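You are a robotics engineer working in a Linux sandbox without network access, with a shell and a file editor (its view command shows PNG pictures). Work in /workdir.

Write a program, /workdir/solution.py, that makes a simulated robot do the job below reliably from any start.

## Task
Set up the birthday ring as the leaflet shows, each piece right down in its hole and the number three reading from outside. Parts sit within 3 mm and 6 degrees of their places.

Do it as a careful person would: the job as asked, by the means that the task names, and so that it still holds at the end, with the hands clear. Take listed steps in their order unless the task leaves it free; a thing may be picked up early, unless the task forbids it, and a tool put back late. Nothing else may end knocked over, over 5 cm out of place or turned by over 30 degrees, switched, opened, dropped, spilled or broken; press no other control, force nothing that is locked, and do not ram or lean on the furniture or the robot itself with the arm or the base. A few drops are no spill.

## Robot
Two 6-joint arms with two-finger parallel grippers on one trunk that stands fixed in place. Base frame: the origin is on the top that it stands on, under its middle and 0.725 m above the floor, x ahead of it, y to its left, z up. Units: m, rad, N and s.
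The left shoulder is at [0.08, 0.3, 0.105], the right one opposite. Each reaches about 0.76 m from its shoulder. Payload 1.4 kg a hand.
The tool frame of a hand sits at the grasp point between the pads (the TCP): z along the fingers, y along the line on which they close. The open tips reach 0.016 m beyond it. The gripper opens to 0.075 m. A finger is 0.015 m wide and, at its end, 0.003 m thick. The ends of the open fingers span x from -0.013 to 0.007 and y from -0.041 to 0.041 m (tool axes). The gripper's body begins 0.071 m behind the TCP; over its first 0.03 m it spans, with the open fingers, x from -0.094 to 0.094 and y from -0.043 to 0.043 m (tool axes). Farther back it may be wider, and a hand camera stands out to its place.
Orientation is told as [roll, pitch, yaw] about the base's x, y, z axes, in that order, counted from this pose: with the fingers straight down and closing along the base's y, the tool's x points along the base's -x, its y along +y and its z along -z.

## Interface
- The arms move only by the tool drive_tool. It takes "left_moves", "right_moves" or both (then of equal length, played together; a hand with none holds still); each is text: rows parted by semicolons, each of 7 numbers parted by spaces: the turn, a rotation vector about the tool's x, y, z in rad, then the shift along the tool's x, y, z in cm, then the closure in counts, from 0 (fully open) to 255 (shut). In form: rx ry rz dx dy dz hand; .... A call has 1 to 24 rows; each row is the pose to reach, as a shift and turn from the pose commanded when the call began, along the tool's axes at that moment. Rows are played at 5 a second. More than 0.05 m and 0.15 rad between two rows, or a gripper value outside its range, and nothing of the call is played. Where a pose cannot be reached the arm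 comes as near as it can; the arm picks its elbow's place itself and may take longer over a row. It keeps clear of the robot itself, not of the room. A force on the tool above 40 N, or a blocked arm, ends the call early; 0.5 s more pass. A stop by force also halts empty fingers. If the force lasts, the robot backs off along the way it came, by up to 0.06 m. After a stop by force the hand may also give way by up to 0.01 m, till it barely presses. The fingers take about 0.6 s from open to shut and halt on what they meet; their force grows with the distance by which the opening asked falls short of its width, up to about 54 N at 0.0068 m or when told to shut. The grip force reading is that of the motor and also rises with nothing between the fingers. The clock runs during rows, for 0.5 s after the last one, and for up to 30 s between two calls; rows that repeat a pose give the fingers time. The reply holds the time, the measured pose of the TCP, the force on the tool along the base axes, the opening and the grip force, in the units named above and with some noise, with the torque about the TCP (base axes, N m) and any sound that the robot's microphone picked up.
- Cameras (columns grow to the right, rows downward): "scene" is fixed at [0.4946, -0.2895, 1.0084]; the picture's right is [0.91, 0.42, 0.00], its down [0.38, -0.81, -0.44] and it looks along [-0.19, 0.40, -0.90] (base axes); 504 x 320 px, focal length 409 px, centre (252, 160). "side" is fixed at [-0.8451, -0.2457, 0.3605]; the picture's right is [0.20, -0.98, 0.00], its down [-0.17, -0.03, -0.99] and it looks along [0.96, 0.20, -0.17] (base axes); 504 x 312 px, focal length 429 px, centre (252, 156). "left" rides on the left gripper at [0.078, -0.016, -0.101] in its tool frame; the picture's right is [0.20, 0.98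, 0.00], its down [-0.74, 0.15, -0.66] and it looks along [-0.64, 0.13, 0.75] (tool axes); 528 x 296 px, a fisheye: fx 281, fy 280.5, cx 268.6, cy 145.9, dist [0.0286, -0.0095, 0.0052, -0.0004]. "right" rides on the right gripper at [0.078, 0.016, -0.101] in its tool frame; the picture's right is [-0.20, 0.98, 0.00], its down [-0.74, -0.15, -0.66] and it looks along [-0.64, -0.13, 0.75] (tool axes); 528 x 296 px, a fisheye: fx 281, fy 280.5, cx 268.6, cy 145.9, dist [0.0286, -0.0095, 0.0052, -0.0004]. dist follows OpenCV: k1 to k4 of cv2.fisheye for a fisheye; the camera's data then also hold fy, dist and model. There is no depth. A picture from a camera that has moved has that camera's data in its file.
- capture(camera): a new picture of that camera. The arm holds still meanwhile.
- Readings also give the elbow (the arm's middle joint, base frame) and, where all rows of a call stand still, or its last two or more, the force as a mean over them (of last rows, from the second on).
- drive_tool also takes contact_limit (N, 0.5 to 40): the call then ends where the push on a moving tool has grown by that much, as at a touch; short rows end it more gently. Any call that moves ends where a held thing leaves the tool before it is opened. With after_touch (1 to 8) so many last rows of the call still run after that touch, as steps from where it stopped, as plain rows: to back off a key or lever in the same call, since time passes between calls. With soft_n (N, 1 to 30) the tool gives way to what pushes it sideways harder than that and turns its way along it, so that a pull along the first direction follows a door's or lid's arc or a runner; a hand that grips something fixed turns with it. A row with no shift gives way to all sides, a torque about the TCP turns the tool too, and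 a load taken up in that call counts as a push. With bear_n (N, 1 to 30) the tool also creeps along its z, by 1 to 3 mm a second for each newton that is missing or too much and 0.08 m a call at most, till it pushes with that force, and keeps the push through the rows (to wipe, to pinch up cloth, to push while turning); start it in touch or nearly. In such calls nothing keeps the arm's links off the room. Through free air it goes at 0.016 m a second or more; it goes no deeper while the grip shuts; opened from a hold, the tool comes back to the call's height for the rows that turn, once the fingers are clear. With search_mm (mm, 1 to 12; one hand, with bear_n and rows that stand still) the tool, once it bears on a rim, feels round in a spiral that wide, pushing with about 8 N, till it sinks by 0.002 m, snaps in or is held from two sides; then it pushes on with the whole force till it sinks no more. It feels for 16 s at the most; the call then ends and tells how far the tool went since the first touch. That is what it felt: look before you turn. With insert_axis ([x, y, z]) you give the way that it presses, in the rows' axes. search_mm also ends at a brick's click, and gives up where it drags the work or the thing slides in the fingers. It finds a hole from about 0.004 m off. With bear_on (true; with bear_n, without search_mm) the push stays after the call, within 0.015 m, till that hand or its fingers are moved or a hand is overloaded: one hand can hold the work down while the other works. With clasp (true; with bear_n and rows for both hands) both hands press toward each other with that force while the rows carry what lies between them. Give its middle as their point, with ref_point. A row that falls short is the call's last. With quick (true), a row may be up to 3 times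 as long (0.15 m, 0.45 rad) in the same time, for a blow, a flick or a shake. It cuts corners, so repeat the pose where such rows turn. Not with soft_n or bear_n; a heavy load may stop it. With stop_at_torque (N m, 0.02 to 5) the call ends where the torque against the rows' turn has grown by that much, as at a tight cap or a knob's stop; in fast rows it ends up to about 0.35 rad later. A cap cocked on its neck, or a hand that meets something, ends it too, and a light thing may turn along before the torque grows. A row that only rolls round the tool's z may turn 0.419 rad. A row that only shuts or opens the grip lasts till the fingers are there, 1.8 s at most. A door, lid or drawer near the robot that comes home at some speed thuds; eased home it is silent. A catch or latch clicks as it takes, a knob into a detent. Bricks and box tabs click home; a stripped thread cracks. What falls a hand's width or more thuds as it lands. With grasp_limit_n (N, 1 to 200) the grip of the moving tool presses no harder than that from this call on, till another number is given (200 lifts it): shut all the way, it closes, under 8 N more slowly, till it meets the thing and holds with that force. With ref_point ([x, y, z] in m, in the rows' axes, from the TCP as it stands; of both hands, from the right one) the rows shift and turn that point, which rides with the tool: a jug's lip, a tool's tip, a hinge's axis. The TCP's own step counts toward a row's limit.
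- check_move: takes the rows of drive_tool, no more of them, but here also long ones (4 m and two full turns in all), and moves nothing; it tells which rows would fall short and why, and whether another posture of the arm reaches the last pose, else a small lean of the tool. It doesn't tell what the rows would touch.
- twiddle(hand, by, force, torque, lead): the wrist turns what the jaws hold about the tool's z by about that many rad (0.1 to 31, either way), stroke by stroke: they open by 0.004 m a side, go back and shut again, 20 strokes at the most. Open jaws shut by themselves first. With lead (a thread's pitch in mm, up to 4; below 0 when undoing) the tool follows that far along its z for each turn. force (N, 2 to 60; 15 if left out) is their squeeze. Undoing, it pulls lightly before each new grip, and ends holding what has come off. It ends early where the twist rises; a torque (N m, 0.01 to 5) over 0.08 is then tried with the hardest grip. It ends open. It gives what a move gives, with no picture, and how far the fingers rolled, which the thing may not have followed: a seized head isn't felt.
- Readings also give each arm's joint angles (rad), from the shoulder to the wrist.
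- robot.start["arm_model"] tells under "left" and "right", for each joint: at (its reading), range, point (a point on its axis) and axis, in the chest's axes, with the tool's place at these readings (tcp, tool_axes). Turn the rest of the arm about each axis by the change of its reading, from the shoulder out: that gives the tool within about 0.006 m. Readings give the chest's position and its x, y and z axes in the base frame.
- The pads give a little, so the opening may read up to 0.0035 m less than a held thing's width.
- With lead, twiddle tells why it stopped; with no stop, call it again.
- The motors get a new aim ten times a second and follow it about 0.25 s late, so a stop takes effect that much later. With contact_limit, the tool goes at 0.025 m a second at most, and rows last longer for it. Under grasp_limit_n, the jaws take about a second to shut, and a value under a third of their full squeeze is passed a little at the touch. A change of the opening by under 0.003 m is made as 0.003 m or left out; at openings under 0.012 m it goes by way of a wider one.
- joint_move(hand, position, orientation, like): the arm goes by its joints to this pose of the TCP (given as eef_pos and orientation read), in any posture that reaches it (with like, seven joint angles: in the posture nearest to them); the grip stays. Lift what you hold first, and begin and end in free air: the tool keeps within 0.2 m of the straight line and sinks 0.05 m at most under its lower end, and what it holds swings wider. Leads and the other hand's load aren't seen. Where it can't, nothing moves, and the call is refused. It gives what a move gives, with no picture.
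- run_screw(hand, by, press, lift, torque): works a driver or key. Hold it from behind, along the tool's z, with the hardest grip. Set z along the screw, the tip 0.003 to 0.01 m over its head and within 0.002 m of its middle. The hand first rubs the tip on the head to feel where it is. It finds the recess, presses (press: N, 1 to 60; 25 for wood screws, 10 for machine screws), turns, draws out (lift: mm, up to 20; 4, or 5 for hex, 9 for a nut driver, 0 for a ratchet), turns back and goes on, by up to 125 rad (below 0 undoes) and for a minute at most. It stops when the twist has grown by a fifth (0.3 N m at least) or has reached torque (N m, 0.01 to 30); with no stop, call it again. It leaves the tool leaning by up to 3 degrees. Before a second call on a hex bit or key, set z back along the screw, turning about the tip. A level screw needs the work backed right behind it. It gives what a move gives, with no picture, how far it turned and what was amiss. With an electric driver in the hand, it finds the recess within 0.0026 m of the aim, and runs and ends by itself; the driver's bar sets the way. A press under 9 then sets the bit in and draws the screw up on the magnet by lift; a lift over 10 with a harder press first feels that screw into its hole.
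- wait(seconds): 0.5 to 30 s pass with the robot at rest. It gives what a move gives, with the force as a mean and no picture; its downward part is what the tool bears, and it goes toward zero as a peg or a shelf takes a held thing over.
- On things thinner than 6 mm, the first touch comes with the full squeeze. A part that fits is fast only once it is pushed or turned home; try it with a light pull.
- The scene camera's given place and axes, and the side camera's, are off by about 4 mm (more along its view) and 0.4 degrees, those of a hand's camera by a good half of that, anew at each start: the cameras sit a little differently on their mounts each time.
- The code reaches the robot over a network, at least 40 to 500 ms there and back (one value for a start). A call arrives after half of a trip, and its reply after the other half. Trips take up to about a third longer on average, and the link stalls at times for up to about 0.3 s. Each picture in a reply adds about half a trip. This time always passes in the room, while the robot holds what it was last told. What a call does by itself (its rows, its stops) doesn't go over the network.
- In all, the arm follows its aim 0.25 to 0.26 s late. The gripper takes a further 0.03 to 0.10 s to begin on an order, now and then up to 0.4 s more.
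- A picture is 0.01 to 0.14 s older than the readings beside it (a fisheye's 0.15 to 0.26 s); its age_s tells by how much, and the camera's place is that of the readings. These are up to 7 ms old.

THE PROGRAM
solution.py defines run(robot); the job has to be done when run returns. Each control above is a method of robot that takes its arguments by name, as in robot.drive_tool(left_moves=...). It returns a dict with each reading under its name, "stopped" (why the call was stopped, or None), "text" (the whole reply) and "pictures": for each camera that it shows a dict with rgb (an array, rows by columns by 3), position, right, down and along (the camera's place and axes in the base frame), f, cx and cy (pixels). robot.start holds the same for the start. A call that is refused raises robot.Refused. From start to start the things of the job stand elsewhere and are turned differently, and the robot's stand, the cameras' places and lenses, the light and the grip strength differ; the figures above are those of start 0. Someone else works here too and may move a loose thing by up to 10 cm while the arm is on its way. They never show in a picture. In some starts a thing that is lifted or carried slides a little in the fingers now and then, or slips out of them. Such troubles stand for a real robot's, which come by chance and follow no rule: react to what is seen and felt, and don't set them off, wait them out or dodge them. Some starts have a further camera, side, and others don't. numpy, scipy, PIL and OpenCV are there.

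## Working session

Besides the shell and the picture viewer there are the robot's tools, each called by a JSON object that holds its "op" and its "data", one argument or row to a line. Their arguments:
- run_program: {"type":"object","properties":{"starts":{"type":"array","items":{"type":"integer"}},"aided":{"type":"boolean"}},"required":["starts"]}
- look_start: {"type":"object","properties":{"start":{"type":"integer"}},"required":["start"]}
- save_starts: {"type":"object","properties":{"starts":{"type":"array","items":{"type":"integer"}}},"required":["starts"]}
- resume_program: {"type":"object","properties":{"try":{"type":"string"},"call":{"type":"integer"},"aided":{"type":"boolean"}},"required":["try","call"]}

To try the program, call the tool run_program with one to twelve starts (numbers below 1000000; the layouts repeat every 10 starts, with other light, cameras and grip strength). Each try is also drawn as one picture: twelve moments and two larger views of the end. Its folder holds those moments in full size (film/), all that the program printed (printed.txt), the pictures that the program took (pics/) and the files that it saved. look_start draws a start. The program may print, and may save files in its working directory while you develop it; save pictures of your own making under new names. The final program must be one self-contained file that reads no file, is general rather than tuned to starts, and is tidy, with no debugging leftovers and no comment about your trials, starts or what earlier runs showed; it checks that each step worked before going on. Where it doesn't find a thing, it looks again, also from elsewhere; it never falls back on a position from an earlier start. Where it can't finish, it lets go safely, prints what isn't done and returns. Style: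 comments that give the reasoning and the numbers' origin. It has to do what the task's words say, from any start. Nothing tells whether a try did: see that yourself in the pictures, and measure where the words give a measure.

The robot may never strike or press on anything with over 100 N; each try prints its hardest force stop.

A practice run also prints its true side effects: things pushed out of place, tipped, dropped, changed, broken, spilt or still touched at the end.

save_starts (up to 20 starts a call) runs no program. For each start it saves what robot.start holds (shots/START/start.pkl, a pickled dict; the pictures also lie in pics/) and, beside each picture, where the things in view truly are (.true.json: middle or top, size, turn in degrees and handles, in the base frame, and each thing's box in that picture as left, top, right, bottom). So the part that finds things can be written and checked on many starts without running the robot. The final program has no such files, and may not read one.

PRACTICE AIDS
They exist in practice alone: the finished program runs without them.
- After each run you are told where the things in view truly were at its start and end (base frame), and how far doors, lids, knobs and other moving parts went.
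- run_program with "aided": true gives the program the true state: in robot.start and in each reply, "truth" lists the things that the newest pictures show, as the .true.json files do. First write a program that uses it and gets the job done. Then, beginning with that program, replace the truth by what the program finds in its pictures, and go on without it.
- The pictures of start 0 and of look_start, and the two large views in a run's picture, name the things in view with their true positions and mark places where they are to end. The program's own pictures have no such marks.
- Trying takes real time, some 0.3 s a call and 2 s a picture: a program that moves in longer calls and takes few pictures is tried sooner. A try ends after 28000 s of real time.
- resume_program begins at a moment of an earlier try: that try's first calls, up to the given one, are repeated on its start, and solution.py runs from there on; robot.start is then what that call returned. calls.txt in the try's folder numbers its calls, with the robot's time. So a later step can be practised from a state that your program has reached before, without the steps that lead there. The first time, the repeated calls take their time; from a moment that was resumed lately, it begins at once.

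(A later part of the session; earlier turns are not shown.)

{"op": "run_program", "data": {
  "starts": [1,2,3,5],
  "aided": true
}}

```text
start 1: the program ran to its end; ended at 192 s after 159 calls; force stops 0; side effects: party holder2 is still touched; picture: runs/008_start1/film.png
truly, at the start (base frame, m): birthday ring middle [0.308, 0.127, 0.01], turned -140.0 degrees; candle holder middle [0.515, 0.388, 0.02], turned -45.0 degrees; red birthday candle middle [0.496, 0.255, 0.051], turned -45.0 degrees; candle holder middle [0.477, 0.35, 0.02], turned -45.0 degrees; yellow birthday candle middle [0.572, 0.332, 0.051], turned -45.0 degrees; candle holder middle [0.439, 0.312, 0.02], turned -45.0 degrees; blue birthday candle middle [0.534, 0.293, 0.051], turned -45.0 degrees; wooden number three middle [0.137, -0.047, 0.043], turned -135.0 degrees; wooden fir tree middle [0.176, -0.008, 0.04], turned -135.0 degrees; wooden toadstool middle [0.1, -0.084, 0.037], turned -135.0 degrees; candle tray middle [0.506, 0.322, 0.009], turned -135.0 degrees; birthday ring leaflet middle [0.487, -0.151, 0.133], turned -133.0 degrees; figure tray middle [0.138, -0.046, 0.009], turned -135.0 degrees
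truly, at the end (base frame, m): birthday ring middle [0.309, 0.126, 0.01], turned -140.0 degrees; candle holder middle [0.515, 0.388, 0.02], turned -45.0 degrees; red birthday candle middle [0.496, 0.255, 0.051], turned -45.0 degrees; candle holder middle [0.477, 0.35, 0.02], turned -45.0 degrees; yellow birthday candle middle [0.572, 0.332, 0.051], turned -45.0 degrees; candle holder middle [0.364, 0.062, 0.061], turned -101.0 degrees; blue birthday candle middle [0.534, 0.293, 0.051], turned -45.0 degrees; wooden number three middle [0.137, -0.047, 0.043], turned -135.0 degrees; wooden fir tree middle [0.176, -0.008, 0.04], turned -135.0 degrees; wooden toadstool middle [0.1, -0.084, 0.037], turned -135.0 degrees; birthday ring leaflet middle [0.487, -0.151, 0.133], turned -133.0 degrees; figure tray middle [0.138, -0.046, 0.009], turned -135.0 degrees; candle tray middle [0.506, 0.322, 0.009], turned -135.0 degrees
holder -12.964405571350868 ring [-0.5  0.1  0.8] [0.3 0.1]
holder TRIAL lean 5 e 1.5 s 0 press 3 slide 3 wig 1.5
  over   foot [-2.9 -0.5 13.7] lean [-1.  -4.5  0.5] inhand [-0.9 -0.1  0.9] [-0.2 -0.1 -0. ] sh 0.82 0.88 F [ 4.9 -3.6  0.3] lead [ 2.4 -1.6  1.8]
  (9      [ 1.9 -1.4 10.7] [-0.7 -4.9 -0.1] )
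  hover  foot [2.8 1.  7.3] lean [-0.4 -5.5 -0.4] inhand [-0.9 -0.1  0.9] [-0.2 -0.3 -0.2] sh 0.83 0.88 F [0.4 0.5 2.2] lead [ 2.1 -0.  -2.2]
  (1.5    [2.2 0.7 0.9] [ 0.3 -5.5 -0.5] )
  (press  [ 1.9  0.5 -1.1] [ 0.4 -5.2 -0.1] )
  (slid   [ 2.1  1.6 -1.9] [ 0.4 -5.8  0.1] )
  slid   foot [ 2.9  1.3 -0.6] lean [ 1.1 -6.7  0.2] inhand [-0.6  0.2  1. ] [ 0.4 -1.  -0.1] sh 0.74 0.88 F [-3.9  3.3 14.3] lead [-1.6  0.8 -5.7]
  RESULT holder -0.6180277554401793 ring [-0.4  0.6 -0.1] [0.3 0.1]
holder TRIAL lean 12 e 2 s 1 press 3 slide 4 wig 1.5
  over   foot [ 0.3  0.7 14.5] lean [  0.2 -10.6   0.2] inhand [-0.7  0.   0.6] [ 0.2  0.1 -0.2] sh 0.84 0.81 F [-0.5 -0.1  2.5] lead [ 0.3 -0.6 -0. ]
  (9      [0.1 0.7 5.9] [  0.1 -11.4   0.3] )
  hover  foot [1.7 1.2 3. ] lean [ -0.8 -12.5   0.1] inhand [-0.6 -0.2  0.8] [-0.4 -0.5  0. ] sh 0.79 0.80 F [ 3.9 -5.   1. ] lead [ 1.7 -1.6  3.7]
  (1.5    [5.2 0.1 4.8] [ -0.7 -12.7  -0.2] )
  (press  [ 1.1 -0.6 -0.9] [ -0.1 -11.9  -0.4] )
  (slid   [ 1.3 -0.7 -5.3] [  0.  -12.6  -0.4] )
  slid   foot [ 2.   0.1 -4.8] lean [  0.3 -13.3  -0.3] inhand [-0.6 -0.   0.9] [ 0.1 -1.   0.1] sh 0.64 0.78 F [ 2.3 -2.2  3.2] lead [-1.3  3.5 -0.3]
  (upright [ 2.2  0.5 -8. ] [ 0.4  0.3 -0.4] )
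  home   foot [  1.2   0.4 -13.8] lean [ 1.7  0.7 -0.5] inhand [-0.4  0.4  0.9] [ 1.6 -0.6 -0.2] sh 0.60 0.90 F [0.3 0.5 1.6] lead [ 0.4  1.5 -0.8]
  RESULT holder -13.84126983466536 ring [-1.  -0.   0.8] [0.3 0.1]
holder TRIAL lean 8 e 2 s 0 press 2 slide 6 wig 2.5
  over   foot [-1.1  0.3 15.4] lean [-0.8 -6.9  0.1] inhand [-0.7 -0.   0.8] [ 0.1 -0.   0.1] sh 0.84 0.85 F [-0.2 -0.9  1.8] lead [ 1.  -1.1  0.2]
  (9      [ 0.9 -2.4  7.9] [-0.5 -7.7 -0.3] )
  hover  foot [2.5 0.3 5.1] lean [-0.9 -8.4 -0.1] inhand [-0.7 -0.2  0.9] [-0.5 -0.3  0.1] sh 0.84 0.82 F [ 2.3 -2.2  1.1] lead [ 2.5 -0.3  0.1]
  (1.5    [2.2 1.4 2.2] [ 0.1 -8.1 -0.1] )
  (press  [ 3.   0.1 -1. ] [ 0.4 -8.2 -0.1] )
  (slid   [ 2.7  0.6 -1.7] [ 0.7 -9.5  0. ] )
  slid   foot [ 3.8  1.7 -1.1] lean [  2.1 -10.2   0. ] inhand [-0.4  0.2  0.9] [ 0.6 -1.   0. ] sh 0.73 0.78 F [ 1.9 -1.5 10.1] lead [-3.   2.2 -3.9]
  RESULT holder -1.1008901738347905 ring [-1.1  0.8  0.6] [0.3 0.1]

start 2: the program ran to its end; ended at 232 s after 185 calls; force stops 1, the hardest at 41 N; side effects: party candle red is still touched; picture: runs/008_start2/film.png
truly, at the start (base frame, m): birthday ring middle [0.257, 0.083, 0.01], turned -135.0 degrees; candle holder middle [0.461, 0.359, 0.02], turned -31.0 degrees; red birthday candle middle [0.474, 0.225, 0.051], turned -31.0 degrees; candle holder middle [0.433, 0.313, 0.02], turned -31.0 degrees; yellow birthday candle middle [0.529, 0.318, 0.051], turned -31.0 degrees; candle holder middle [0.405, 0.266, 0.02], turned -31.0 degrees; blue birthday candle middle [0.502, 0.272, 0.051], turned -31.0 degrees; wooden number three middle [0.108, -0.087, 0.043], turned -134.0 degrees; wooden fir tree middle [0.147, -0.047, 0.04], turned -134.0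 degrees; wooden toadstool middle [0.071, -0.125, 0.037], turned -134.0 degrees; candle tray middle [0.467, 0.292, 0.009], turned -121.0 degrees; figure tray middle [0.109, -0.086, 0.009], turned -134.0 degrees; birthday ring leaflet middle [0.57, -0.084, 0.133], turned -130.0 degrees
truly, at the end (base frame, m): birthday ring middle [0.257, 0.083, 0.01], turned -135.0 degrees; candle holder middle [0.461, 0.359, 0.02], turned -31.0 degrees; red birthday candle middle [0.271, 0.171, 0.109], turned -48.0 degrees; candle holder middle [0.434, 0.312, 0.02], turned -31.0 degrees; yellow birthday candle middle [0.53, 0.318, 0.051], turned -31.0 degrees; candle holder middle [0.28, 0.165, 0.02], turned -81.0 degrees; blue birthday candle middle [0.502, 0.272, 0.051], turned -31.0 degrees; wooden number three middle [0.108, -0.087, 0.043], turned -134.0 degrees; wooden fir tree middle [0.147, -0.047, 0.04], turned -134.0 degrees; wooden toadstool middle [0.071, -0.125, 0.037], turned -134.0 degrees; candle tray middle [0.468, 0.292, 0.009], turned -121.0 degrees; figure tray middle [0.109, -0.086, 0.009], turned -134.0 degrees; birthday ring leaflet middle [0.57, -0.084, 0.133], turned -130.0 degrees
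ver   foot [ 1.5 -0.3 19.2] lean [ 0.4 -8.7 -0.7] inhand [ 0.3  0.1 -0.4] [-0.   0.5 -0.1] sh 1.00 0.85 F [ 0.1 -1.7  2.9] lead [ 1.7 -1.  -1.7]
  (9      [4.3 1.2 8.1] [ 0.4 -5.8 -0.1] )
  hover  foot [2.4 1.3 5.2] lean [ 0.3 -5.4  0.3] inhand [0.1 0.  0.1] [-0.   0.4  0. ] sh 0.99 0.87 F [ 1.1 -2.   2. ] lead [-1.9 -0.6 -1.8]
  (1.5    [-0.5  0.3  2.2] [-0.  -4.8  0.2] )
  (press  [-1.9  0.2 -0.6] [-0.  -4.3  0.2] )
  (slid   [-1.9 -0.3 -1.8] [-0.2 -4.8  0.2] )
  slid   foot [-2.8  0.2 -0.2] lean [-0.4 -2.5  0.2] inhand [-1.6 -0.2 -0.4] [-0.3  3.2  0.1] sh 0.88 0.86 F [-1.8  1.1 21.4] lead [-0.1 -1.7 -6.8]
  RESULT red b -0.18922290764638444 ring [ 0.9  0.5 -3.7] [0.3 0.1]
red b TRIAL lean 12 e 2 s 1 press 3 slide 4 wig 1.5
  holder [  0.1   0.1 -13.7   6.8  -0.7   0.1] 0.8041237113402062
  over   foot [-1.1  0.3 16.2] lean [ -0.  -14.3   0.1] inhand [ 0.2  0.  -0.3] [-0.   0.3  0. ] sh 1.00 0.87 F [ 1.9 -0.8  2.7] lead [ 2.8 -1.1 -2.1]
  (9      [1.9 0.  6.9] [  0.1 -12.    0. ] )
  hover  foot [2.3 0.6 5.4] lean [ -0.  -11.9   0.3] inhand [ 0.1  0.  -0.1] [-0.1  0.4  0.1] sh 1.00 0.86 F [-0.9  0.1  2.5] lead [ 3.   0.  -1.3]
  (1.5    [2.2 2.4 1.2] [  0.1 -11.9   0.2] )
  (press  [3.3 1.9 0.1] [  0.3 -12.3  -0.2] )
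  (slid   [ 6.   2.1 -0.3] [  0.4 -13.7  -0.1] )
  slid   foot [ 4.1  2.  -1.7] lean [-0.1 -8.6  0.2] inhand [-3.2 -0.4 -1.4] [-0.6  5.7  0.4] sh 0.83 0.86 F [-1.1 -0.1 14. ] lead [-4.1  1.9 -6.1]
  (upright [ 3.7  1.4 -4.6] [-0.4  0.1  0.1] )
  home   foot [ 3.6  0.9 -2.1] lean [-0.6  0.3 -0.1] inhand [-4.3 -0.6 -1.7] [-0.7  7.   0.6] sh 0.85 0.87 F [-2.4  1.9 18.6] lead [0. 0. 0.]
  RESULT red b -2.0677946201257886 ring [ 0.6  1.  -2.9] [0.3 0.1]
red b TRIAL lean 8 e 2 s 0 press 2 slide 6 wig 2.5
  holder [  0.    0.1 -13.9   1.7  -1.3   0.2] 0.8255813953488372
  over   foot [ 0.6 -0.6 12.4] lean [  0.5 -12.7  -1.1] inhand [ 0.2  0.  -0.1] [ 0.   0.2 -0.1] sh 1.00 0.86 F [-0.2  1.6  2.4] lead [ 3.9 -1.2  4.6]
  (9      [6.2 0.2 7.8] [ 0.3 -8.9  0. ] )
  hover  foot [4.3 1.4 5.8] lean [ 0.3 -7.7  0.6] inhand [-0.1  0.   0.1] [-0.1  1.  -0. ] sh 0.99 0.87 F [-1.4 -0.2 -0.3] lead [-0.7 -0.7  4.4]
  (1.5    [-1.7  0.7  1.2] [ 0.2 -7.1  0.5] )
  (press  [-1.2  0.6  0.5] [-0.1 -7.4  0.1] )
  (slid   [-1.   0.2  0.3] [ 0.  -9.1 -0.2] )
  slid   foot [-2.6  0.9  0.4] lean [-0.1 -7.5 -0.1] inhand [-1.2 -0.2 -0.5] [-0.3  2.6  0.1] sh 0.91 0.88 F [-1.8 -0.7 17.2] lead [-0.3 -1.5 -0.5]
  RESULT red b 0.4134382268576181 ring [ 0.3  0.5 -2.5] [0.3 0.1]

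start 3: the program ran to its end; ended at 192 s after 156 calls; force stops 0; side effects: party fir is still touched; picture: runs/008_start3/film.png
truly, at the start (base frame, m): birthday ring middle [0.287, 0.081, 0.01], turned -133.0 degrees; candle holder middle [0.482, 0.351, 0.02], turned -51.0 degrees; red birthday candle middle [0.448, 0.221, 0.051], turned -51.0 degrees; candle holder middle [0.44, 0.317, 0.02], turned -51.0 degrees; yellow birthday candle middle [0.533, 0.288, 0.051], turned -51.0 degrees; candle holder middle [0.398, 0.283, 0.02], turned -51.0 degrees; blue birthday candle middle [0.491, 0.254, 0.051], turned -51.0 degrees; wooden number three middle [0.11, -0.083, 0.043], turned -128.0 degrees; wooden fir tree middle [0.144, -0.039, 0.04], turned -128.0 degrees; wooden toadstool middle [0.078, -0.124, 0.037], turned -128.0 degrees; candle tray middle [0.465, 0.286, 0.009], turned -141.0 degrees; figure tray middle [0.111, -0.081, 0.009], turned -128.0 degrees; birthday ring leaflet middle [0.56, -0.089, 0.133], turned -132.0 degrees
truly, at the end (base frame, m): birthday ring middle [0.288, 0.079, 0.01], turned -132.0 degrees; candle holder middle [0.482, 0.351, 0.02], turned -51.0 degrees; red birthday candle middle [0.448, 0.221, 0.051], turned -51.0 degrees; candle holder middle [0.44, 0.317, 0.02], turned -51.0 degrees; yellow birthday candle middle [0.533, 0.288, 0.051], turned -51.0 degrees; candle holder middle [0.398, 0.283, 0.02], turned -51.0 degrees; blue birthday candle middle [0.491, 0.254, 0.051], turned -51.0 degrees; wooden number three middle [0.11, -0.084, 0.043], turned -128.0 degrees; wooden fir tree middle [0.271, -0.004, 0.068], turned -77.0 degrees; wooden toadstool middle [0.078, -0.125, 0.037], turned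 -128.0 degrees; figure tray middle [0.112, -0.082, 0.009], turned -128.0 degrees; birthday ring leaflet middle [0.56, -0.089, 0.133], turned -132.0 degrees; candle tray middle [0.465, 0.286, 0.009], turned -141.0 degrees
 -2.7  0.5] sh 0.98 0.92 F [0.9 1.4 1.9] lead [ 1.2 -1.3 -2.3]
  (1.5    [ 0.2 -0.6 -2.8] [ 0.  -4.8  0.5] )
  (press  [ 0.6  0.4 -2.6] [-0.1 -4.8  0.5] )
  (slid   [ 0.2 -0.3 -5.1] [-0.  -5.2  0.2] )
  slid   foot [-0.2 -0.3 -6.3] lean [-0.1 -4.9 -0. ] inhand [ 2.  -0.3  0.1] [-0.5 -2.5  0.2] sh 0.88 0.90 F [ 4.4 -5.2  0.6] lead [ 1.6 -0.5  1.1]
  (upright [-0.1 -0.1 -9.1] [ 0.1 -0.2 -0.2] )
  home   foot [ -0.4  -0.9 -13.4] lean [ 0.2 -0.1 -0.5] inhand [ 1.7 -0.3  0.1] [-0.5 -2.3 -0.1] sh 0.99 0.91 F [-1.9  2.6  0.6] lead [ 2.3 -2.3 -2.1]
  RESULT fir -13.37939398121338 ring [-1.8 -0.2  1.2] [0.3 0.1]
fir TRIAL lean 12 e 2 s 1 press 3 slide 4 wig 1.5
  over   foot [-0.5  1.4 15.3] lean [  0.2 -11.5   0.5] inhand [ 2.3 -0.2 -0.1] [-0.4 -2.5  0.4] sh 0.95 0.85 F [ 0.4 -2.4  1.5] lead [ 0.6 -1.8  0.1]
  (9      [1.3 0.9 9.5] [ -0.  -12.1   0.5] )
  hover  foot [2.8 1.5 5.9] lean [  0.  -12.1  -0.1] inhand [ 2.2 -0.2 -0. ] [-0.4 -2.7  0.3] sh 0.98 0.90 F [-0.4  0.6  2.3] lead [ 0.6 -2.1 -1.4]
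  (1.5    [2.2 0.5 1. ] [  0.  -12.1  -0.1] )
  (press  [ 2.2  0.8 -0.4] [  0.  -12.1  -0.1] )
  (slid   [ 0.6 -1.1 -2.2] [ -0.3 -12.7  -0.2] )
  slid   foot [ 1.  -0.6 -1.8] lean [ -0.4 -13.1  -0.4] inhand [ 2.3 -0.2  0.1] [-0.5 -2.9  0.2] sh 0.93 0.85 F [ 0.8 -1.7 12.9] lead [ 1.3  0.9 -4.6]
  (upright [  2.2   0.4 -11. ] [-0.4  0.1 -0.5] )
  home   foot [ -1.2  -0.3 -13.7] lean [-0.2  0.7 -0.5] inhand [ 1.8 -0.2  0.2] [-0.5 -2.5  0. ] sh 0.98 0.92 F [ 0.5 -0.7  6.4] lead [ 1.6 -0.8 -4.3]
  RESULT fir -13.748746486855433 ring [-0.9 -0.2  1. ] [0.3 0.1]
fir TRIAL lean 8 e 2 s 0 press 2 slide 6 wig 2.5
  over   foot [-0.7 -0.3 15. ] lean [-0.2 -7.9  0. ] inhand [ 2.4 -0.2  0.1] [-0.5 -2.9  0.4] sh 1.00 0.91 F [ 2.  -2.2  1.2] lead [ 1.9 -1.1  0.3]
  (9      [ 1.8 -0.3 10.7] [-0.2 -8.  -0.1] )
  hover  foot [ 2.9 -0.6  4.6] lean [-0.2 -8.1 -0.1] inhand [ 2.4 -0.2  0.1] [-0.5 -3.   0.3] sh 0.98 0.92 F [-0.4  1.3  1.5] lead [ 2.  -0.7 -1.7]
  (1.5    [ 2.2 -0.2  0.8] [-0.2 -8.1 -0. ] )
  (press  [ 1.8  0.7 -0.3] [ 0.1 -7.9  0. ] )
  (slid   [ 0.   0.2 -5.6] [ 0.2 -8.6  0.3] )
  slid   foot [ 0.2 -0.3 -5.7] lean [ 0.2 -8.5  0.3] inhand [ 2.1 -0.3  0.2] [-0.5 -2.7  0.3] sh 0.89 0.89 F [ 4.1 -5.4  4.9] lead [-0.2  2.3 -0.3]
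  (upright [-0.3 -0.4 -9.8] [ 0.2 -0.1  0.1] )
  home   foot [ -1.1  -0.2 -13.9] lean [0.3 0.2 0.5] inhand [ 1.9 -0.3  0.4] [-0.5 -2.8  0.6] sh 0.98 0.89 F [0.  0.4 3.7] lead [ 1.1 -0.  -3.1]
  RESULT fir -13.92250028805503 ring [-1.2 -0.9  1.3] [0.3 0.1]

start 5: the program ran to its end; ended at 204 s after 153 calls; force stops 0; side effects: party toadstool is still touched; picture: runs/008_start5/film.png
truly, at the start (base frame, m): birthday ring middle [0.347, 0.14, 0.01], turned -134.0 degrees; candle holder middle [0.515, 0.398, 0.02], turned -46.0 degrees; red birthday candle middle [0.494, 0.266, 0.051], turned -46.0 degrees; candle holder middle [0.476, 0.361, 0.02], turned -46.0 degrees; yellow birthday candle middle [0.571, 0.341, 0.051], turned -46.0 degrees; candle holder middle [0.438, 0.323, 0.02], turned -46.0 degrees; blue birthday candle middle [0.532, 0.304, 0.051], turned -46.0 degrees; wooden number three middle [0.122, -0.076, 0.043], turned -138.0 degrees; wooden fir tree middle [0.164, -0.038, 0.04], turned -138.0 degrees; wooden toadstool middle [0.084, -0.111, 0.037], turned -138.0 degrees; birthday ring leaflet middle [0.495, -0.165, 0.133], turned -128.0 degrees; candle tray middle [0.504, 0.332, 0.009], turned -136.0 degrees; figure tray middle [0.124, -0.074, 0.009], turned -138.0 degrees
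truly, at the end (base frame, m): birthday ring middle [0.349, 0.139, 0.01], turned -135.0 degrees; candle holder middle [0.515, 0.398, 0.02], turned -46.0 degrees; red birthday candle middle [0.494, 0.266, 0.051], turned -46.0 degrees; candle holder middle [0.476, 0.361, 0.02], turned -46.0 degrees; yellow birthday candle middle [0.571, 0.341, 0.051], turned -46.0 degrees; candle holder middle [0.438, 0.323, 0.02], turned -46.0 degrees; blue birthday candle middle [0.532, 0.304, 0.051], turned -46.0 degrees; wooden number three middle [0.117, -0.077, 0.043], turned -148.0 degrees; wooden fir tree middle [0.165, -0.037, 0.04], turned -138.0 degrees; wooden toadstool middle [0.431, 0.162, 0.064], turned -44.0 degrees; candle tray middle [0.504, 0.332, 0.009], turned -136.0 degrees; birthday ring leaflet middle [0.495, -0.165, 0.133], turned -128.0 degrees; figure tray middle [0.125, -0.073, 0.009], turned -138.0 degrees
.1 1.1 0.1] sh 0.90 0.96 F [0.  0.9 2.1] lead [ 2.3 -0.9 -1.4]
  (9      [ 0.8 -0.3  8.2] [-0.  -5.   0.1] )
  hover  foot [ 2.9 -0.5  4.1] lean [ 0.3 -5.1 -0.4] inhand [-0.8  0.3  0.1] [ 0.4  1.1 -0.5] sh 0.88 1.00 F [ 0.1 -0.4  2.5] lead [ 1.6 -0.2 -0.7]
  (1.5    [1.8 0.6 2.6] [ 0.3 -4.9 -0.1] )
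  (press  [ 0.9 -0.1 -4.5] [ 0.2 -4.9 -0.2] )
  (slid   [  1.1  -1.4 -10.4] [-0.2 -5.1 -0.1] )
  slid   foot [ -0.7  -0.3 -11. ] lean [-0.7 -3.2 -0.2] inhand [-2.9  0.   0.6] [-0.   2.9 -0.6] sh 0.61 0.99 F [ 7.6 -2.5  0.4] lead [-0.8  1.3  2.6]
  (upright [ -0.5  -0.5 -13.7] [-0.4 -0.1 -0.1] )
  home   foot [ -1.1   0.4 -13.5] lean [ 0.3  0.  -0. ] inhand [-3.3  0.3  0.8] [ 0.3  3.3 -0.6] sh 0.60 0.98 F [-0.8  0.2 11. ] lead [ 1.2 -0.5 -5.1]
  RESULT toad -13.468310523289974 ring [-0.5  0.2 -0.6] [0.3 0.1]
toad TRIAL lean 12 e 2 s 1 press 3 slide 4 wig 1.5
  over   foot [-0.2  0.3 14.1] lean [  0.1 -12.8   0.6] inhand [-1.   0.3  0. ] [ 0.2  1.4 -0.2] sh 0.87 0.99 F [ 4.8 -1.6  0.8] lead [ 2.7 -1.   0.4]
  (9      [1.7 1.  9.7] [  0.2 -12.4   0.5] )
  hover  foot [2.2 1.3 4.2] lean [  0.  -12.1   0.2] inhand [-0.9  0.1 -0. ] [0.1 1.2 0.1] sh 0.89 0.99 F [-5.4  2.  -0.3] lead [ 3.2 -0.5 -0.4]
  (1.5    [3.8 1.9 2.3] [  0.  -12.4  -0.3] )
  (press  [ 3.1  0.  -0.5] [ -0.1 -12.3  -0.5] )
  (slid   [ 2.7  0.  -1.3] [ -0.1 -13.   -0.4] )
  slid   foot [ 1.3  0.1 -0.2] lean [ -0.4 -11.2  -0.8] inhand [-3.1 -0.2  0.6] [-0.2  3.2 -0.3] sh 0.87 0.99 F [ 1.9 -0.4 12.6] lead [-1.8  1.2 -5.3]
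  RESULT toad -0.2482534833155546 ring [-0.1  1.1 -0.6] [0.3 0.1]
toad TRIAL lean 8 e 2 s 0 press 2 slide 6 wig 2.5
  over   foot [ 1.5 -0.9 16. ] lean [-0.1 -9.  -0.2] inhand [-1.   0.2 -0.1] [ 0.2  1.5 -0.2] sh 0.89 0.90 F [ 0.  -0.6  2.1] lead [ 1.9  0.8 -0.7]
  (9      [1.1 0.1 9.1] [ 0.1 -8.2 -0.1] )
  hover  foot [ 3.  -0.1  2.9] lean [ 0.1 -8.4  0.6] inhand [-0.9  0.1  0. ] [0.2 1.1 0.3] sh 0.84 1.00 F [0.3 0.2 1.3] lead [ 1.6 -0.6 -0. ]
  (1.5    [3.1 0.  2.6] [ 0.1 -8.4  0.6] )
  (press  [ 1.1 -0.3 -2.9] [ 0.  -7.7  0.3] )
  (slid   [ 0.9  0.2 -7.1] [ 0.  -8.5  0.3] )
  slid   foot [ 1.7 -0.1 -7.6] lean [-0.4 -8.6 -0.2] inhand [-0.7 -0.2 -0.1] [-0.4  1.1 -0.1] sh 0.71 0.99 F [ 6.6 -3.3  3. ] lead [-3.2  1.3  1.3]
  (upright [  0.8  -1.7 -12.4] [-0.2  0.3 -0.4] )
  home   foot [ -2.1  -0.  -12.9] lean [ 0.1  2.6 -0.4] inhand [-3.7 -0.2  0.8] [-0.2  3.7 -0.3] sh 0.66 0.99 F [-2.6  1.   9.5] lead [-0.2  0.4 -4.3]
  RESULT toad -12.931778571806403 ring [-0.4  0.1 -0.6] [0.3 0.1]
```

```bash
cd /workdir; grep -h RESULT runs/008_start*/printed.txt | cut -c1-60; head -60 runs/008_start1/printed.txt; echo; cat runs/008_start2/printed.txt | head -120
```

```text
  RESULT holder -14.259301190537522 ring [-0.6  0.3  0.7] [0
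  RESULT holder -15.030073629130634 ring [-0.8  0.7  0.4] [0
  RESULT holder -14.296072146499569 ring [-0.8  0.6  1.1] [0
  RESULT holder -14.775407324362051 ring [-0.9 -0.7  0.6] [0
  RESULT holder -12.964405571350868 ring [-0.5  0.1  0.8] [0
  RESULT holder -0.6180277554401793 ring [-0.4  0.6 -0.1] [0
  RESULT holder -13.84126983466536 ring [-1.  -0.   0.8] [0.
  RESULT holder -1.1008901738347905 ring [-1.1  0.8  0.6] [0
  RESULT holder -14.077214400850503 ring [ 0.4  0.2 -2.5] [0
  RESULT red b -1.0977625277832879 ring [-0.5  0.  -1.7] [0.
  RESULT red b -17.972562944704798 ring [ 0.7  0.8 -1.7] [0.
  RESULT red b -17.882772914439236 ring [ 0.5  0.3 -1.6] [0.
  RESULT red b -1.096327560912741 ring [-0.3 -0.4 -1.8] [0.3
  RESULT red b -1.4360888665925429 ring [-0.1 -0.8 -1.6] [0.
  RESULT red b -0.18922290764638444 ring [ 0.9  0.5 -3.7] [0
  RESULT red b -2.0677946201257886 ring [ 0.6  1.  -2.9] [0.
  RESULT red b 0.4134382268576181 ring [ 0.3  0.5 -2.5] [0.3
  RESULT fir -0.7048064888481933 ring [ 1.7 -0.3 -3.7] [0.3 
  RESULT fir 1.1339937223699241 ring [-1.4 -0.6  1.5] [0.3 0
  RESULT fir -0.661335151766123 ring [ 1.9 -0.3 -3.1] [0.3 0
  RESULT fir -0.3436832246538346 ring [-0.9 -0.4  0.9] [0.3 
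  RESULT fir -0.18034023955387085 ring [-1.3 -0.5  1. ] [0.3
  RESULT fir -13.37939398121338 ring [-1.8 -0.2  1.2] [0.3 0
  RESULT fir -13.748746486855433 ring [-0.9 -0.2  1. ] [0.3 
  RESULT fir -13.92250028805503 ring [-1.2 -0.9  1.3] [0.3 0
  RESULT toad -13.046754959545385 ring [-0.6  0.9  0. ] [0.3
  RESULT toad 1.2193397718239554 ring [-1.   1.1 -1.2] [0.3 
  RESULT toad -0.9672391225123353 ring [-1.3  1.5 -0.3] [0.3
  RESULT toad -13.231549054862134 ring [-1.3  2.2 -0.2] [0.3
  RESULT toad 0.8671609181772968 ring [-0.7  0.1 -0.9] [0.3 
  RESULT toad -13.468310523289974 ring [-0.5  0.2 -0.6] [0.3
  RESULT toad -0.2482534833155546 ring [-0.1  1.1 -0.6] [0.3
  RESULT toad -12.931778571806403 ring [-0.4  0.1 -0.6] [0.3
mount True [-0.5 -1.4  0.8 -1.4  4.2  4.1]
 see 0.83 [436.2 315.3   5.2] hand off [ 13.9  -2.4 -58.    4.5  -1.8   6.6]
 see 0.88 [437.1 315.8   5. ] hand off [ -3.9   0.5 -18.   -1.9  -1.7   3.6]
 see 0.91 [436.9 314.3   4.8] hand off [-0.6  1.4  0.   1.6 -1.9  1.7]
 lift [ 1.7 -0.4  7. ]
 lift [ 1.5 -0.4 14.7]
 held 0.0152 0.8 [  1.3  -0.1   0.1 -10.8  -3.5   0.3]
holder TRIAL lean 8 e 2 s 0 press 3 slide 4 wig 1.5
  over   foot [-1.2  2.4 15.1] lean [ 0.9 -7.2  0.2] inhand [-0.9  0.1  0.7] [ 0.5  0.1 -0.1] sh 0.86 0.84 F [ 1.2 -0.5  1.8] lead [ 0.3 -1.2  0.4]
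  (9      [ 1.6 -0.4 10.2] [ 0.3 -8.1 -0. ] )
  hover  foot [ 2.5 -1.5  5.1] lean [-0.9 -8.6  0.3] inhand [-0.7 -0.1  0.7] [-0.1 -0.4  0.2] sh 0.86 0.85 F [-0.4 -0.3  2.3] lead [ 0.7 -0.7 -1.5]
  (1.5    [ 1.4 -2.   1.1] [-0.8 -8.3  0.1] )
  (press  [ 1.1 -1.4 -2.7] [-0.2 -8.  -0.2] )
  (slid   [ 1.1  0.4 -4.5] [-0.  -8.8 -0.3] )
  slid   foot [ 1.8  0.6 -4.5] lean [-0.2 -9.  -0.5] inhand [-0.6 -0.1  0.8] [-0.3 -0.7 -0.1] sh 0.63 0.78 F [ 2.5 -3.3  6.6] lead [-0.   1.2 -2.6]
  (upright [  1.9  -0.1 -10.1] [ 0.1  0.4 -0.6] )
  home   foot [  1.4   0.6 -14.3] lean [ 1.8  0.8 -0.4] inhand [-0.2  0.4  0.6] [ 1.5 -0.6  0. ] sh 0.64 0.90 F [ 0.1 -0.4  5.7] lead [ 1.6 -0.  -3. ]
  RESULT holder -14.259301190537522 ring [-0.6  0.3  0.7] [0.3 0.1]
holder TRIAL lean 8 e 2 s 1 press 3 slide 4 wig 1.5
  over   foot [-1.6  2.1 17.1] lean [-0.7 -6.8  0.3] inhand [-0.8  0.   0.7] [0.3 0.1 0. ] sh 0.83 0.88 F [ 0.9 -1.7  1.8] lead [ 1.5 -2.  -0.5]
  (9      [ 1.8 -0.4  9. ] [-0.6 -8.  -0.1] )
  hover  foot [2.5 0.6 4.7] lean [-0.9 -8.6  0.1] inhand [-0.7 -0.1  0.9] [-0.4 -0.5  0.2] sh 0.81 0.81 F [-1.2  1.2  2. ] lead [ 2.  -0.5 -1.8]
  (1.5    [2.5 0.8 0.5] [-0.1 -8.3 -0.1] )
  (press  [ 2.3  0.6 -1.1] [ 0.1 -8.  -0.2] )
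  (slid   [ 1.1  0.2 -4.7] [ 0.4 -8.3 -0.2] )
  slid   foot [ 1.1 -0.2 -4.3] lean [ 0.6 -8.5 -0.4] inhand [-0.7 -0.   0.9] [-0.1 -0.7 -0.1] sh 0.62 0.79 F [ 2.6 -2.9  5.7] lead [ 0.3  2.4 -2.1]
  (upright [ 1.3  0.2 -8.9] [ 0.5  0.2 -0.5] )
  home   foot [  2.4   0.7 -15. ] lean [ 2.3 -0.5 -0.5] inhand [0.7 0.5 0.1] [ 2.  -1.1 -0.3] sh 0.59 0.90 F [-4.9  4.   4.8] lead [ 2.1  0.8 -2.3]
  RESULT holder -15.030073629130634 ring [-0.8  0.7  0.4] [0.3 0.1]
holder TRIAL lean 8 e 2 s -1 press 3 slide 4 wig 1.5
  over   foot [-1.8 -1.3 17.9] lean [-1.1 -6.8  0.3] inhand [-0.6  0.   0.7] [ 0.3 -0.2  0. ] sh 0.83 0.85 F [-0.2 -0.7  1.8] lead [ 1.  -1.4 -1.7]
  (9      [ 2.  -3.   7.9] [-1.  -7.8 -0.2] )
  hover  foot [2.2 0.8 3.9] lean [-0.4 -8.4  0.3] inhand [-0.7 -0.1  0.9] [-0.1 -0.5  0.4] sh 0.81 0.83 F [-0.1  0.4  2.9] lead [ 1.4 -0.  -0.5]
  (1.5    [ 1.9 -0.8 -0.2] [ 0.1 -7.8  0. ] )
  (press  [ 1.8 -0.4 -1. ] [ 0.3 -7.8  0.1] )
  (slid   [ 1.1  0.  -5.3] [ 0.4 -8.4  0. ] )
  slid   foot [ 1.3  0.  -5.7] lean [ 0.7 -8.8 -0.2] inhand [-0.6  0.1  0.9] [ 0.2 -1.   0.1] sh 0.61 0.79 F [ 3.2 -2.3  0.6] lead [-1.4  1.   0.4]
  (upright [ 1.4  0.7 -8. ] [ 0.2 -0.2 -0. ] )
  home   foot [  2.1   1.  -14.3] lean [ 2.4 -2.1 -0.2] inhand [0.8 0.7 1.1] [ 2.5 -2.9  0. ] sh 0.55 0.87 F [-3.5  3.5  0.3] lead [ 0.7 -0.8 -0.8]
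  RESULT holder -14.296072146499569 ring [-0.8  0.6  1.1] [0.3 0.1]
holder TRIAL lean 8 e 2 s 0 press 3 slide 4 wig 0
  over   foot [-2.  -1.8 15.6] lean [-1.9 -4.7  0.2] inhand [-0.7 -0.   0.7] [ 0.1 -0.1 -0. ] sh 0.85 0.88 F [ 2.1 -2.8  1.4] lead [ 1.4 -0.8  0.2]
  (9      [ 0.4 -0.8  7.1] [-0.7 -7.3 -0. ] )
  hover  foot [2.9 0.7 3.7] lean [-0.7 -8.6 -0.1] inhand [-0.6 -0.1  0.7] [-0.3 -0.4  0.2] sh 0.82 0.82 F [ 4.1 -4.4  0.2] lead [ 2.4 -0.6  1.8]
  (1.5    [3.8 0.2 4.2] [ 0.3 -8.7 -0.2] )
  (press  [ 1.3  1.  -4.4] [ 0.2 -7.7 -0.1] )
  (slid   [ 1.2  0.6 -5.2] [ 0.2 -8.4 -0.2] )
  slid   foot [ 1.9  0.1 -4.4] lean [ 0.6 -9.3 -0.2] inhand [-0.3 -0.   0.8] [-0.  -1.3  0.2] sh 0.63 0.76 F [ 2.5 -3.1  5.2] lead [-1.4  1.7 -1.7]
  (upright [ 2.3  1.2 -7.8] [0.5 0.1 0. ] )
  home   foot [  2.3   0.4 -14.8] lean [ 1.5 -0.5 -0.2] inhand [1.  0.4 0.1] [ 1.1 -1.9  0. ] sh 0.65 0.90 F [ 0.6 -0.6  1.7] lead [ 0.2 -0.5 -1.8]
  RESULT holder -14.775407324362051 ring [-0.9 -0.7  0.6] [0.3 0.1]
holder TRIAL lean 8 e 1 s 0 press 2 slide 2 wig 1
  over   foot [-5.1  1.  15.2] lean [-0.6 -5.6  0.1] inhand [-0.8  0.   0.7] [ 0.1  0.2 -0.2] sh 0.85 0.85 F [ 2.6 -3.6  1.4] lead [ 2.1 -2.8  0.7]
  (9      [ 1.5 -1.   8. ] [-0.5 -7.6 -0.2] )
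  hover  foot [1.3 0.5 3. ] lean [-0.9 -8.5 -0.3] inhand [-0.7 -0.2  0.9] [-0.5 -0.5 -0.2] sh 0.82 0.81 F [ 5.8 -3.2 -0.6] lead [ 1.7 -0.7  2.4]
  (1.5    [4.6 0.7 3.9] [ 0.1 -8.9 -0.4] )
  (press  [-0.1  0.4 -1.5] [ 0.3 -8.   0.1] )
  (slid   [ 0.5 -0.5 -5.2] [ 0.3 -8.4  0.1] )
  slid   foot [ 1.  -0.4 -4.3] lean [ 0.9 -8.2  0.3] inhand [-1.  -0.1  1. ] [-0.2 -0.3  0. ] sh 0.62 0.78 F [ 3.6 -1.5  3.9] lead [-1.5  2.1  0.3]
  (upright [ 1.3  1.4 -7.7] [0.6 0.3 0.4] )

mount True [ 1.3 -0.3 -4.6 -1.3  0.9  0.2]
 see 0.8 [415.6 264.6   2.5] hand off [ 12.4  -3.2 -57.3   3.2  11.3  13.5]
 see 0.88 [415.5 263.1   2.5] hand off [ -5.1   1.2 -18.9   0.5   0.9  -4. ]
 see 0.82 [416.3 262.5   2.7] hand off [ 1.   1.3 -0.   0.6  2.7  4.8]
 lift [ 2.5 -0.1  5. ]
 lift [ 0.5 -0.7 15.4]
 held 0.0152 0.8 [ -0.1  -0.4   0.9 -18.4  -6.2   0.3]
holder TRIAL lean 8 e 2 s 0 press 3 slide 4 wig 1.5
  over   foot [-1.   1.6 16.8] lean [-0.3 -7.   0.3] inhand [ 0.   0.  -0.1] [-0.   0.3 -0.2] sh 0.82 0.89 F [ 1.3 -1.   2. ] lead [ 2.2 -1.5  0. ]
  (9      [ 2.7 -1.6  8.5] [-0.3 -8.2 -0.4] )
  hover  foot [ 2.7 -1.2  4.9] lean [-0.7 -8.6  0.1] inhand [-0.  -0.1 -0.1] [-0.4  0.   0. ] sh 0.84 0.90 F [-1.  -1.6  2. ] lead [ 1.9 -0.3 -0.4]
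  (1.5    [1.3 0.2 1.4] [ 0.  -8.1  0.1] )
  (press  [ 2.1 -0.6 -2.5] [ 0.  -7.9  0. ] )
  (slid   [ 1.5 -0.3 -4.4] [ 0.3 -8.7 -0.1] )
  slid   foot [ 1.   0.5 -4.1] lean [ 0.4 -8.4 -0.2] inhand [-0.5 -0.1  0.2] [-0.3  0.4 -0. ] sh 0.59 0.87 F [ 1.6 -2.   7.9] lead [-0.   1.2 -1.7]
  (upright [  1.9   0.7 -11.3] [0.2 0.6 0.1] )
  home   foot [  2.6   0.2 -14.1] lean [ 0.6 -0.2 -0.1] inhand [0.6 0.2 0. ] [ 0.6 -0.1 -0.2] sh 0.51 0.90 F [-0.3  0.9 12.5] lead [ 1.4  0.6 -3.6]
  RESULT holder -14.077214400850503 ring [ 0.4  0.2 -2.5] [0.3 0.1]
 see 1.0 [483.  221.3   3.6] hand off [  8.5  -0.9 -56.   -2.8  -7.6   8.6]
 see 1.0 [484.5 221.6   3.2] hand off [ -4.5  -0.5 -21.2   2.3  -2.4   1.9]
 see 1.0 [483.7 220.9   3.2] hand off [-1.4  0.9 -0.1  1.7  0.6  0. ]
 lift [ 1.9 -0.4  5.3]
 lift [ 0.7 -0.3 13. ]
 held 0.0112 1.0 [  1.5  -0.3   0.8 -10.3  -8.2   1.2]
red b TRIAL lean 8 e 2 s 0 press 3 slide 4 wig 1.5
  holder [  0.4  -0.1 -14.   -1.6   0.8   0.1] 0.8021978021978022
  over   foot [-0.7 -1.1 17. ] lean [-0.5 -7.5 -0.4] inhand [ 0.2  0.1 -0.2] [ 0.   0.1 -0.1] sh 1.00 0.84 F [ 2.3 -0.9  2.4] lead [ 2.8 -0.3 -0.1]
  (9      [ 1.7 -0.7 10.7] [-0.2 -7.9 -0.5] )
  hover  foot [-1.7  0.1  1.7] lean [-0.9 -1.1 -0.5] inhand [-4.  -0.4 -1.8] [-0.7  6.9 -0.8] sh 0.86 0.88 F [-0.2  0.2  2.5] lead [ 2.7 -0.7 -1.6]
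  (1.5    [1.8 0.3 0. ] [ 0.2 -7.7  0.1] )
  (press  [ 2.6  1.6 -1.7] [ 0.2 -8.2  0.3] )
  (slid   [ 3.2  0.9 -2. ] [ 0.3 -9.2  0.3] )
  slid   foot [ 4.2  1.2 -1.1] lean [  0.4 -11.3   1.5] inhand [-2.8 -0.4 -1.3] [-0.5  4.9  0.4] sh 0.91 0.86 F [ 0.5 -0.3  6.4] lead [-1.4  0.7 -3.5]
  RESULT red b -1.0977625277832879 ring [-0.5  0.  -1.7] [0.3 0.1]
red b TRIAL lean 8 e 2 s 1 press 3 slide 4 wig 1.5
  holder [ -0.    0.3 -14.1   2.4   1.8   0.2] 0.8163265306122449
  over   foot [ 1.5  2.5 18.9] lean [  0.8 -12.4  -0. ] inhand [ 0.1  0.  -0.1] [-0.   0.2 -0. ] sh 1.00 0.83 F [-0.7  0.1  2.5] lead [ 2.3 -1.8 -1.2]
  (9      [6.8 1.  8.7] [ 0.2 -9.1 -0. ] )
  hover  foot [3.6 1.1 5.3] lean [-0.2 -8.3 -0. ] inhand [ 0.2  0.  -0. ] [-0.   0.2 -0. ] sh 0.99 0.85 F [-0.5  0.   0.6] lead [-2.1  0.7 -1.8]
  (1.5    [-0.3  0.6  1.3] [-0.1 -7.5 -0.2] )
  (press  [-0.1  0.9  0.4] [-0.1 -7.9 -0.1] )
  (slid   [ 0.4  1.3 -5.1] [ 0.3 -8.5 -0.1] )
  slid   foot [ 1.5  1.2 -4.1] lean [  0.4 -11.7   0.1] inhand [1.6 0.1 1.1] [ 0.3 -3.1  0.1] sh 0.86 0.87 F [-0.6  0.1  1.9] lead [-2.1  0.9 -2.5]
  (upright [  2.3   1.4 -11.5] [ 0.1 -0.   0.1] )
  home   foot [  3.1   1.5 -18. ] lean [-0.   1.2  0. ] inhand [2.3 0.7 0.5] [ 0.5 -2.2 -0. ] sh 0.75 0.88 F [ 1.4 -1.4  2.5] lead [-0.5  0.7 -1.9]
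  RESULT red b -17.972562944704798 ring [ 0.7  0.8 -1.7] [0.3 0.1]
red b TRIAL lean 8 e 2 s -1 press 3 slide 4 wig 1.5
  holder [  0.2   0.3 -14.   -2.7   1.6   0.1] 0.8933333333333333
  over   foot [-2.9 -2.1 17. ] lean [-0.6 -5.  -0.5] inhand [ 0.3  0.1 -0.1] [ 0.   0.1 -0. ] sh 0.98 0.82 F [0.9 1.1 3.1] lead [ 2.  -0.8 -1.8]
  (9      [ 1.4 -2.1  7.3] [-0.1 -7.8  0. ] )
  hover  foot [ 1.4 -1.8  4.1] lean [-0.  -8.1  0.3] inhand [0.1 0.  0.1] [ 0. -0.  0.] sh 0.95 0.88 F [ 1.9 -1.8  2.3] lead [ 3.4 -0.9 -0.3]
  (1.5    [ 3.2 -1.6  3.1] [-0.1 -8.1  0.3] )
  (press  [ 1.3  0.4 -4. ] [-0.  -7.9  0.4] )
  (slid   [ 0.4  0.1 -6.2] [-0.1 -8.4  0.2] )
  slid   foot [ 2.5  1.  -4.2] lean [  0.3 -12.9   0.3] inhand [2.5 0.3 1.8] [ 0.4 -4.5  0.1] sh 0.85 0.87 F [ 3.4 -1.3  1.3] lead [ 0.4  0.4 -1.5]
  (upright [  4.5   1.4 -11.4] [ 0.3 -0.5  0.2] )
  home   foot [  3.    1.4 -17.9] lean [ 0.2  2.2 -0.2] inhand [2.2 0.8 0.7] [ 0.6 -2.5 -0. ] sh 0.74 0.87 F [-0.8 -0.3  2.4] lead [ 1.8 -0.4 -1.9]
  RESULT red b -17.882772914439236 ring [ 0.5  0.3 -1.6] [0.3 0.1]
red b TRIAL lean 8 e 2 s 0 press 3 slide 4 wig 0
  holder [  0.1   0.4 -13.9  -4.6  -0.7  -0. ] 0.875
  over   foot [-1.7  0.4 16.3] lean [-0.6 -5.1 -0.3] inhand [ 0.3  0.1 -0.2] [ 0.  -0.1 -0.1] sh 0.96 0.84 F [0.4 0.  1.7] lead [ 1.  -0.9 -1.5]
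  (9      [ 0.6 -1.4  7.9] [-0.4 -7.5 -0.3] )
  hover  foot [-2.2 -0.6  2.1] lean [-0.7 -2.8  0.4] inhand [-2.8 -0.3 -1.3] [-0.5  5.3  0.3] sh 0.86 0.87 F [ 4.8 -1.4  2. ] lead [ 3.1 -1.1 -0.3]
  (1.5    [ 2.8 -0.3  2. ] [ 0.1 -7.6  0.2] )
  (press  [ 2.6  0.9 -2.1] [ 0.1 -8.4  0.5] )
  (slid   [ 2.5  0.6 -2.5] [ 0.  -9.4  0.5] )
  slid   foot [ 4.7  0.3 -1.1] lean [  0.4 -12.7   0.3] inhand [-1.  -0.1 -0.7] [-0.2  2.3  0. ] sh 0.88 0.86 F [-0.4 -1.2  9.3] lead [-0.6  1.1 -3.7]
  RESULT red b -1.096327560912741 ring [-0.3 -0.4 -1.8] [0.3 0.1]
red b TRIAL lean 8 e 1 s 0 press 2 slide 2 wig 1
  holder [  0.3   0.5 -14.   -2.4  -2.1  -0.1] 0.8144329896907216
  over   foot [-1.   1.7 18.5] lean [ 0.5 -9.7  0.3] inhand [ 0.2  0.  -0.3] [-0.   0.4 -0. ] sh 1.00 0.90 F [-1.1  0.   1.9] lead [ 1.9 -2.8 -1.6]
  (9      [ 0.4 -0.2  6.9] [ 0.  -7.6  0.2] )
  hover  foot [-2.3  0.   2.2] lean [-0.6 -2.7  0.4] inhand [-3.3 -0.5 -1.5] [-0.6  5.7  0.6] sh 0.83 0.88 F [ 1.  -1.7  0.2] lead [ 2.1 -2.8 -0. ]
  (1.5    [ 1.7 -2.9  1.6] [-0.5 -7.8 -0.3] )
  (press  [ 1.8 -1.3 -1.5] [-0.3 -8.1 -0. ] )
  (slid   [ 2.8 -0.3 -1.8] [-0.2 -8.9 -0.1] )
  slid   foot [ 3.9 -0.7 -1.4] lean [ -0.2 -10.1  -0.3] inhand [-2.5 -0.3 -1.3] [-0.4  4.5  0.3] sh 0.81 0.85 F [ 2.7 -2.   2.4] lead [ 0.1  1.5 -2.7]
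  RESULT red b -1.4360888665925429 ring [-0.1 -0.8 -1.6] [0.3 0.1]
red b TRIAL lean 5 e 1.5 s 0 press 3 slide 3 wig 1.5
  holder [  0.3   0.3 -13.9   1.4  -2.5  -0.2] 0.826530612244898
  over   foot [ 1.5 -0.3 19.2] lean [ 0.4 -8.7 -0.7] inhand [ 0.3  0.1 -0.4] [-0.   0.5 -0.1] sh 1.00 0.85 F [ 0.1 -1.7  2.9] lead [ 1.7 -1.  -1.7]
  (9      [4.3 1.2 8.1] [ 0.4 -5.8 -0.1] )
  hover  foot [2.4 1.3 5.2] lean [ 0.3 -5.4  0.3] inhand [0.1 0.  0.1] [-0.   0.4  0. ] sh 0.99 0.87 F [ 1.1 -2.   2. ] lead [-1.9 -0.6 -1.8]
  (1.5    [-0.5  0.3  2.2] [-0.  -4.8  0.2] )
  (press  [-1.9  0.2 -0.6] [-0.  -4.3  0.2] )
  (slid   [-1.9 -0.3 -1.8] [-0.2 -4.8  0.2] )
  slid   foot [-2.8  0.2 -0.2] lean [-0.4 -2.5  0.2] inhand [-1.6 -0.2 -0.4] [-0.3  3.2  0.1] sh 0.88 0.86 F [-1.8  1.1 21.4] lead [-0.1 -1.7 -6.8]
  RESULT red b -0.18922290764638444 ring [ 0.9  0.5 -3.7] [0.3 0.1]
red b TRIAL lean 12 e 2 s 1 press 3 slide 4 wig 1.5
  holder [  0.1   0.1 -13.7   6.8  -0.7   0.1] 0.8041237113402062
  over   foot [-1.1  0.3 16.2] lean [ -0.  -14.3   0.1] inhand [ 0.2  0.  -0.3] [-0.   0.3  0. ] sh 1.00 0.87 F [ 1.9 -0.8  2.7] lead [ 2.8 -1.1 -2.1]
  (9      [1.9 0.  6.9] [  0.1 -12.    0. ] )
  hover  foot [2.3 0.6 5.4] lean [ -0.  -11.9   0.3] inhand [ 0.1  0.  -0.1] [-0.1  0.4  0.1] sh 1.00 0.86 F [-0.9  0.1  2.5] lead [ 3.   0.  -1.3]
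  (1.5    [2.2 2.4 1.2] [  0.1 -11.9   0.2] )
  (press  [3.3 1.9 0.1] [  0.3 -12.3  -0.2] )
  (slid   [ 6.   2.1 -0.3] [  0.4 -13.7  -0.1] )
  slid   foot [ 4.1  2.  -1.7] lean [-0.1 -8.6  0.2] inhand [-3.2 -0.4 -1.4] [-0.6  5.7  0.4] sh 0.83 0.86 F [-1.1 -0.1 14. ] lead [-4.1  1.9 -6.1]
  (upright [ 3.7  1.4 -4.6] [-0.4  0.1  0.1] )
  home   foot [ 3.6  0.9 -2.1] lean [-0.6  0.3 -0.1] inhand [-4.3 -0.6 -1.7] [-0.7  7.   0.6] sh 0.85 0.87 F [-2.4  1.9 18.6] lead [0. 0. 0.]
  RESULT red b -2.0677946201257886 ring [ 0.6  1.  -2.9] [0.3 0.1]
red b TRIAL lean 8 e 2 s 0 press 2 slide 6 wig 2.5
  holder [  0.    0.1 -13.9   1.7  -1.3   0.2] 0.8255813953488372
  over   foot [ 0.6 -0.6 12.4] lean [  0.5 -12.7  -1.1] inhand [ 0.2  0.  -0.1] [ 0.   0.2 -0.1] sh 1.00 0.86 F [-0.2  1.6  2.4] lead [ 3.9 -1.2  4.6]
  (9      [6.2 0.2 7.8] [ 0.3 -8.9  0. ] )
  hover  foot [4.3 1.4 5.8] lean [ 0.3 -7.7  0.6] inhand [-0.1  0.   0.1] [-0.1  1.  -0. ] sh 0.99 0.87 F [-1.4 -0.2 -0.3] lead [-0.7 -0.7  4.4]
  (1.5    [-1.7  0.7  1.2] [ 0.2 -7.1  0.5] )
  (press  [-1.2  0.6  0.5] [-0.1 -7.4  0.1] )
  (slid   [-1.   0.2  0.3] [ 0.  -9.1 -0.2] )
  slid   foot [-2.6  0.9  0.4] lean [-0.1 -7.5 -0.1] inhand [-1.2 -0.2 -0.5] [-0.3  2.6  0.1] sh 0.91 0.88 F [-1.8 -0.7 17.2] lead [-0.3 -1.5 -0.5]
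  RESULT red b 0.4134382268576181 ring [ 0.3  0.5 -2.5] [0.3 0.1]
```

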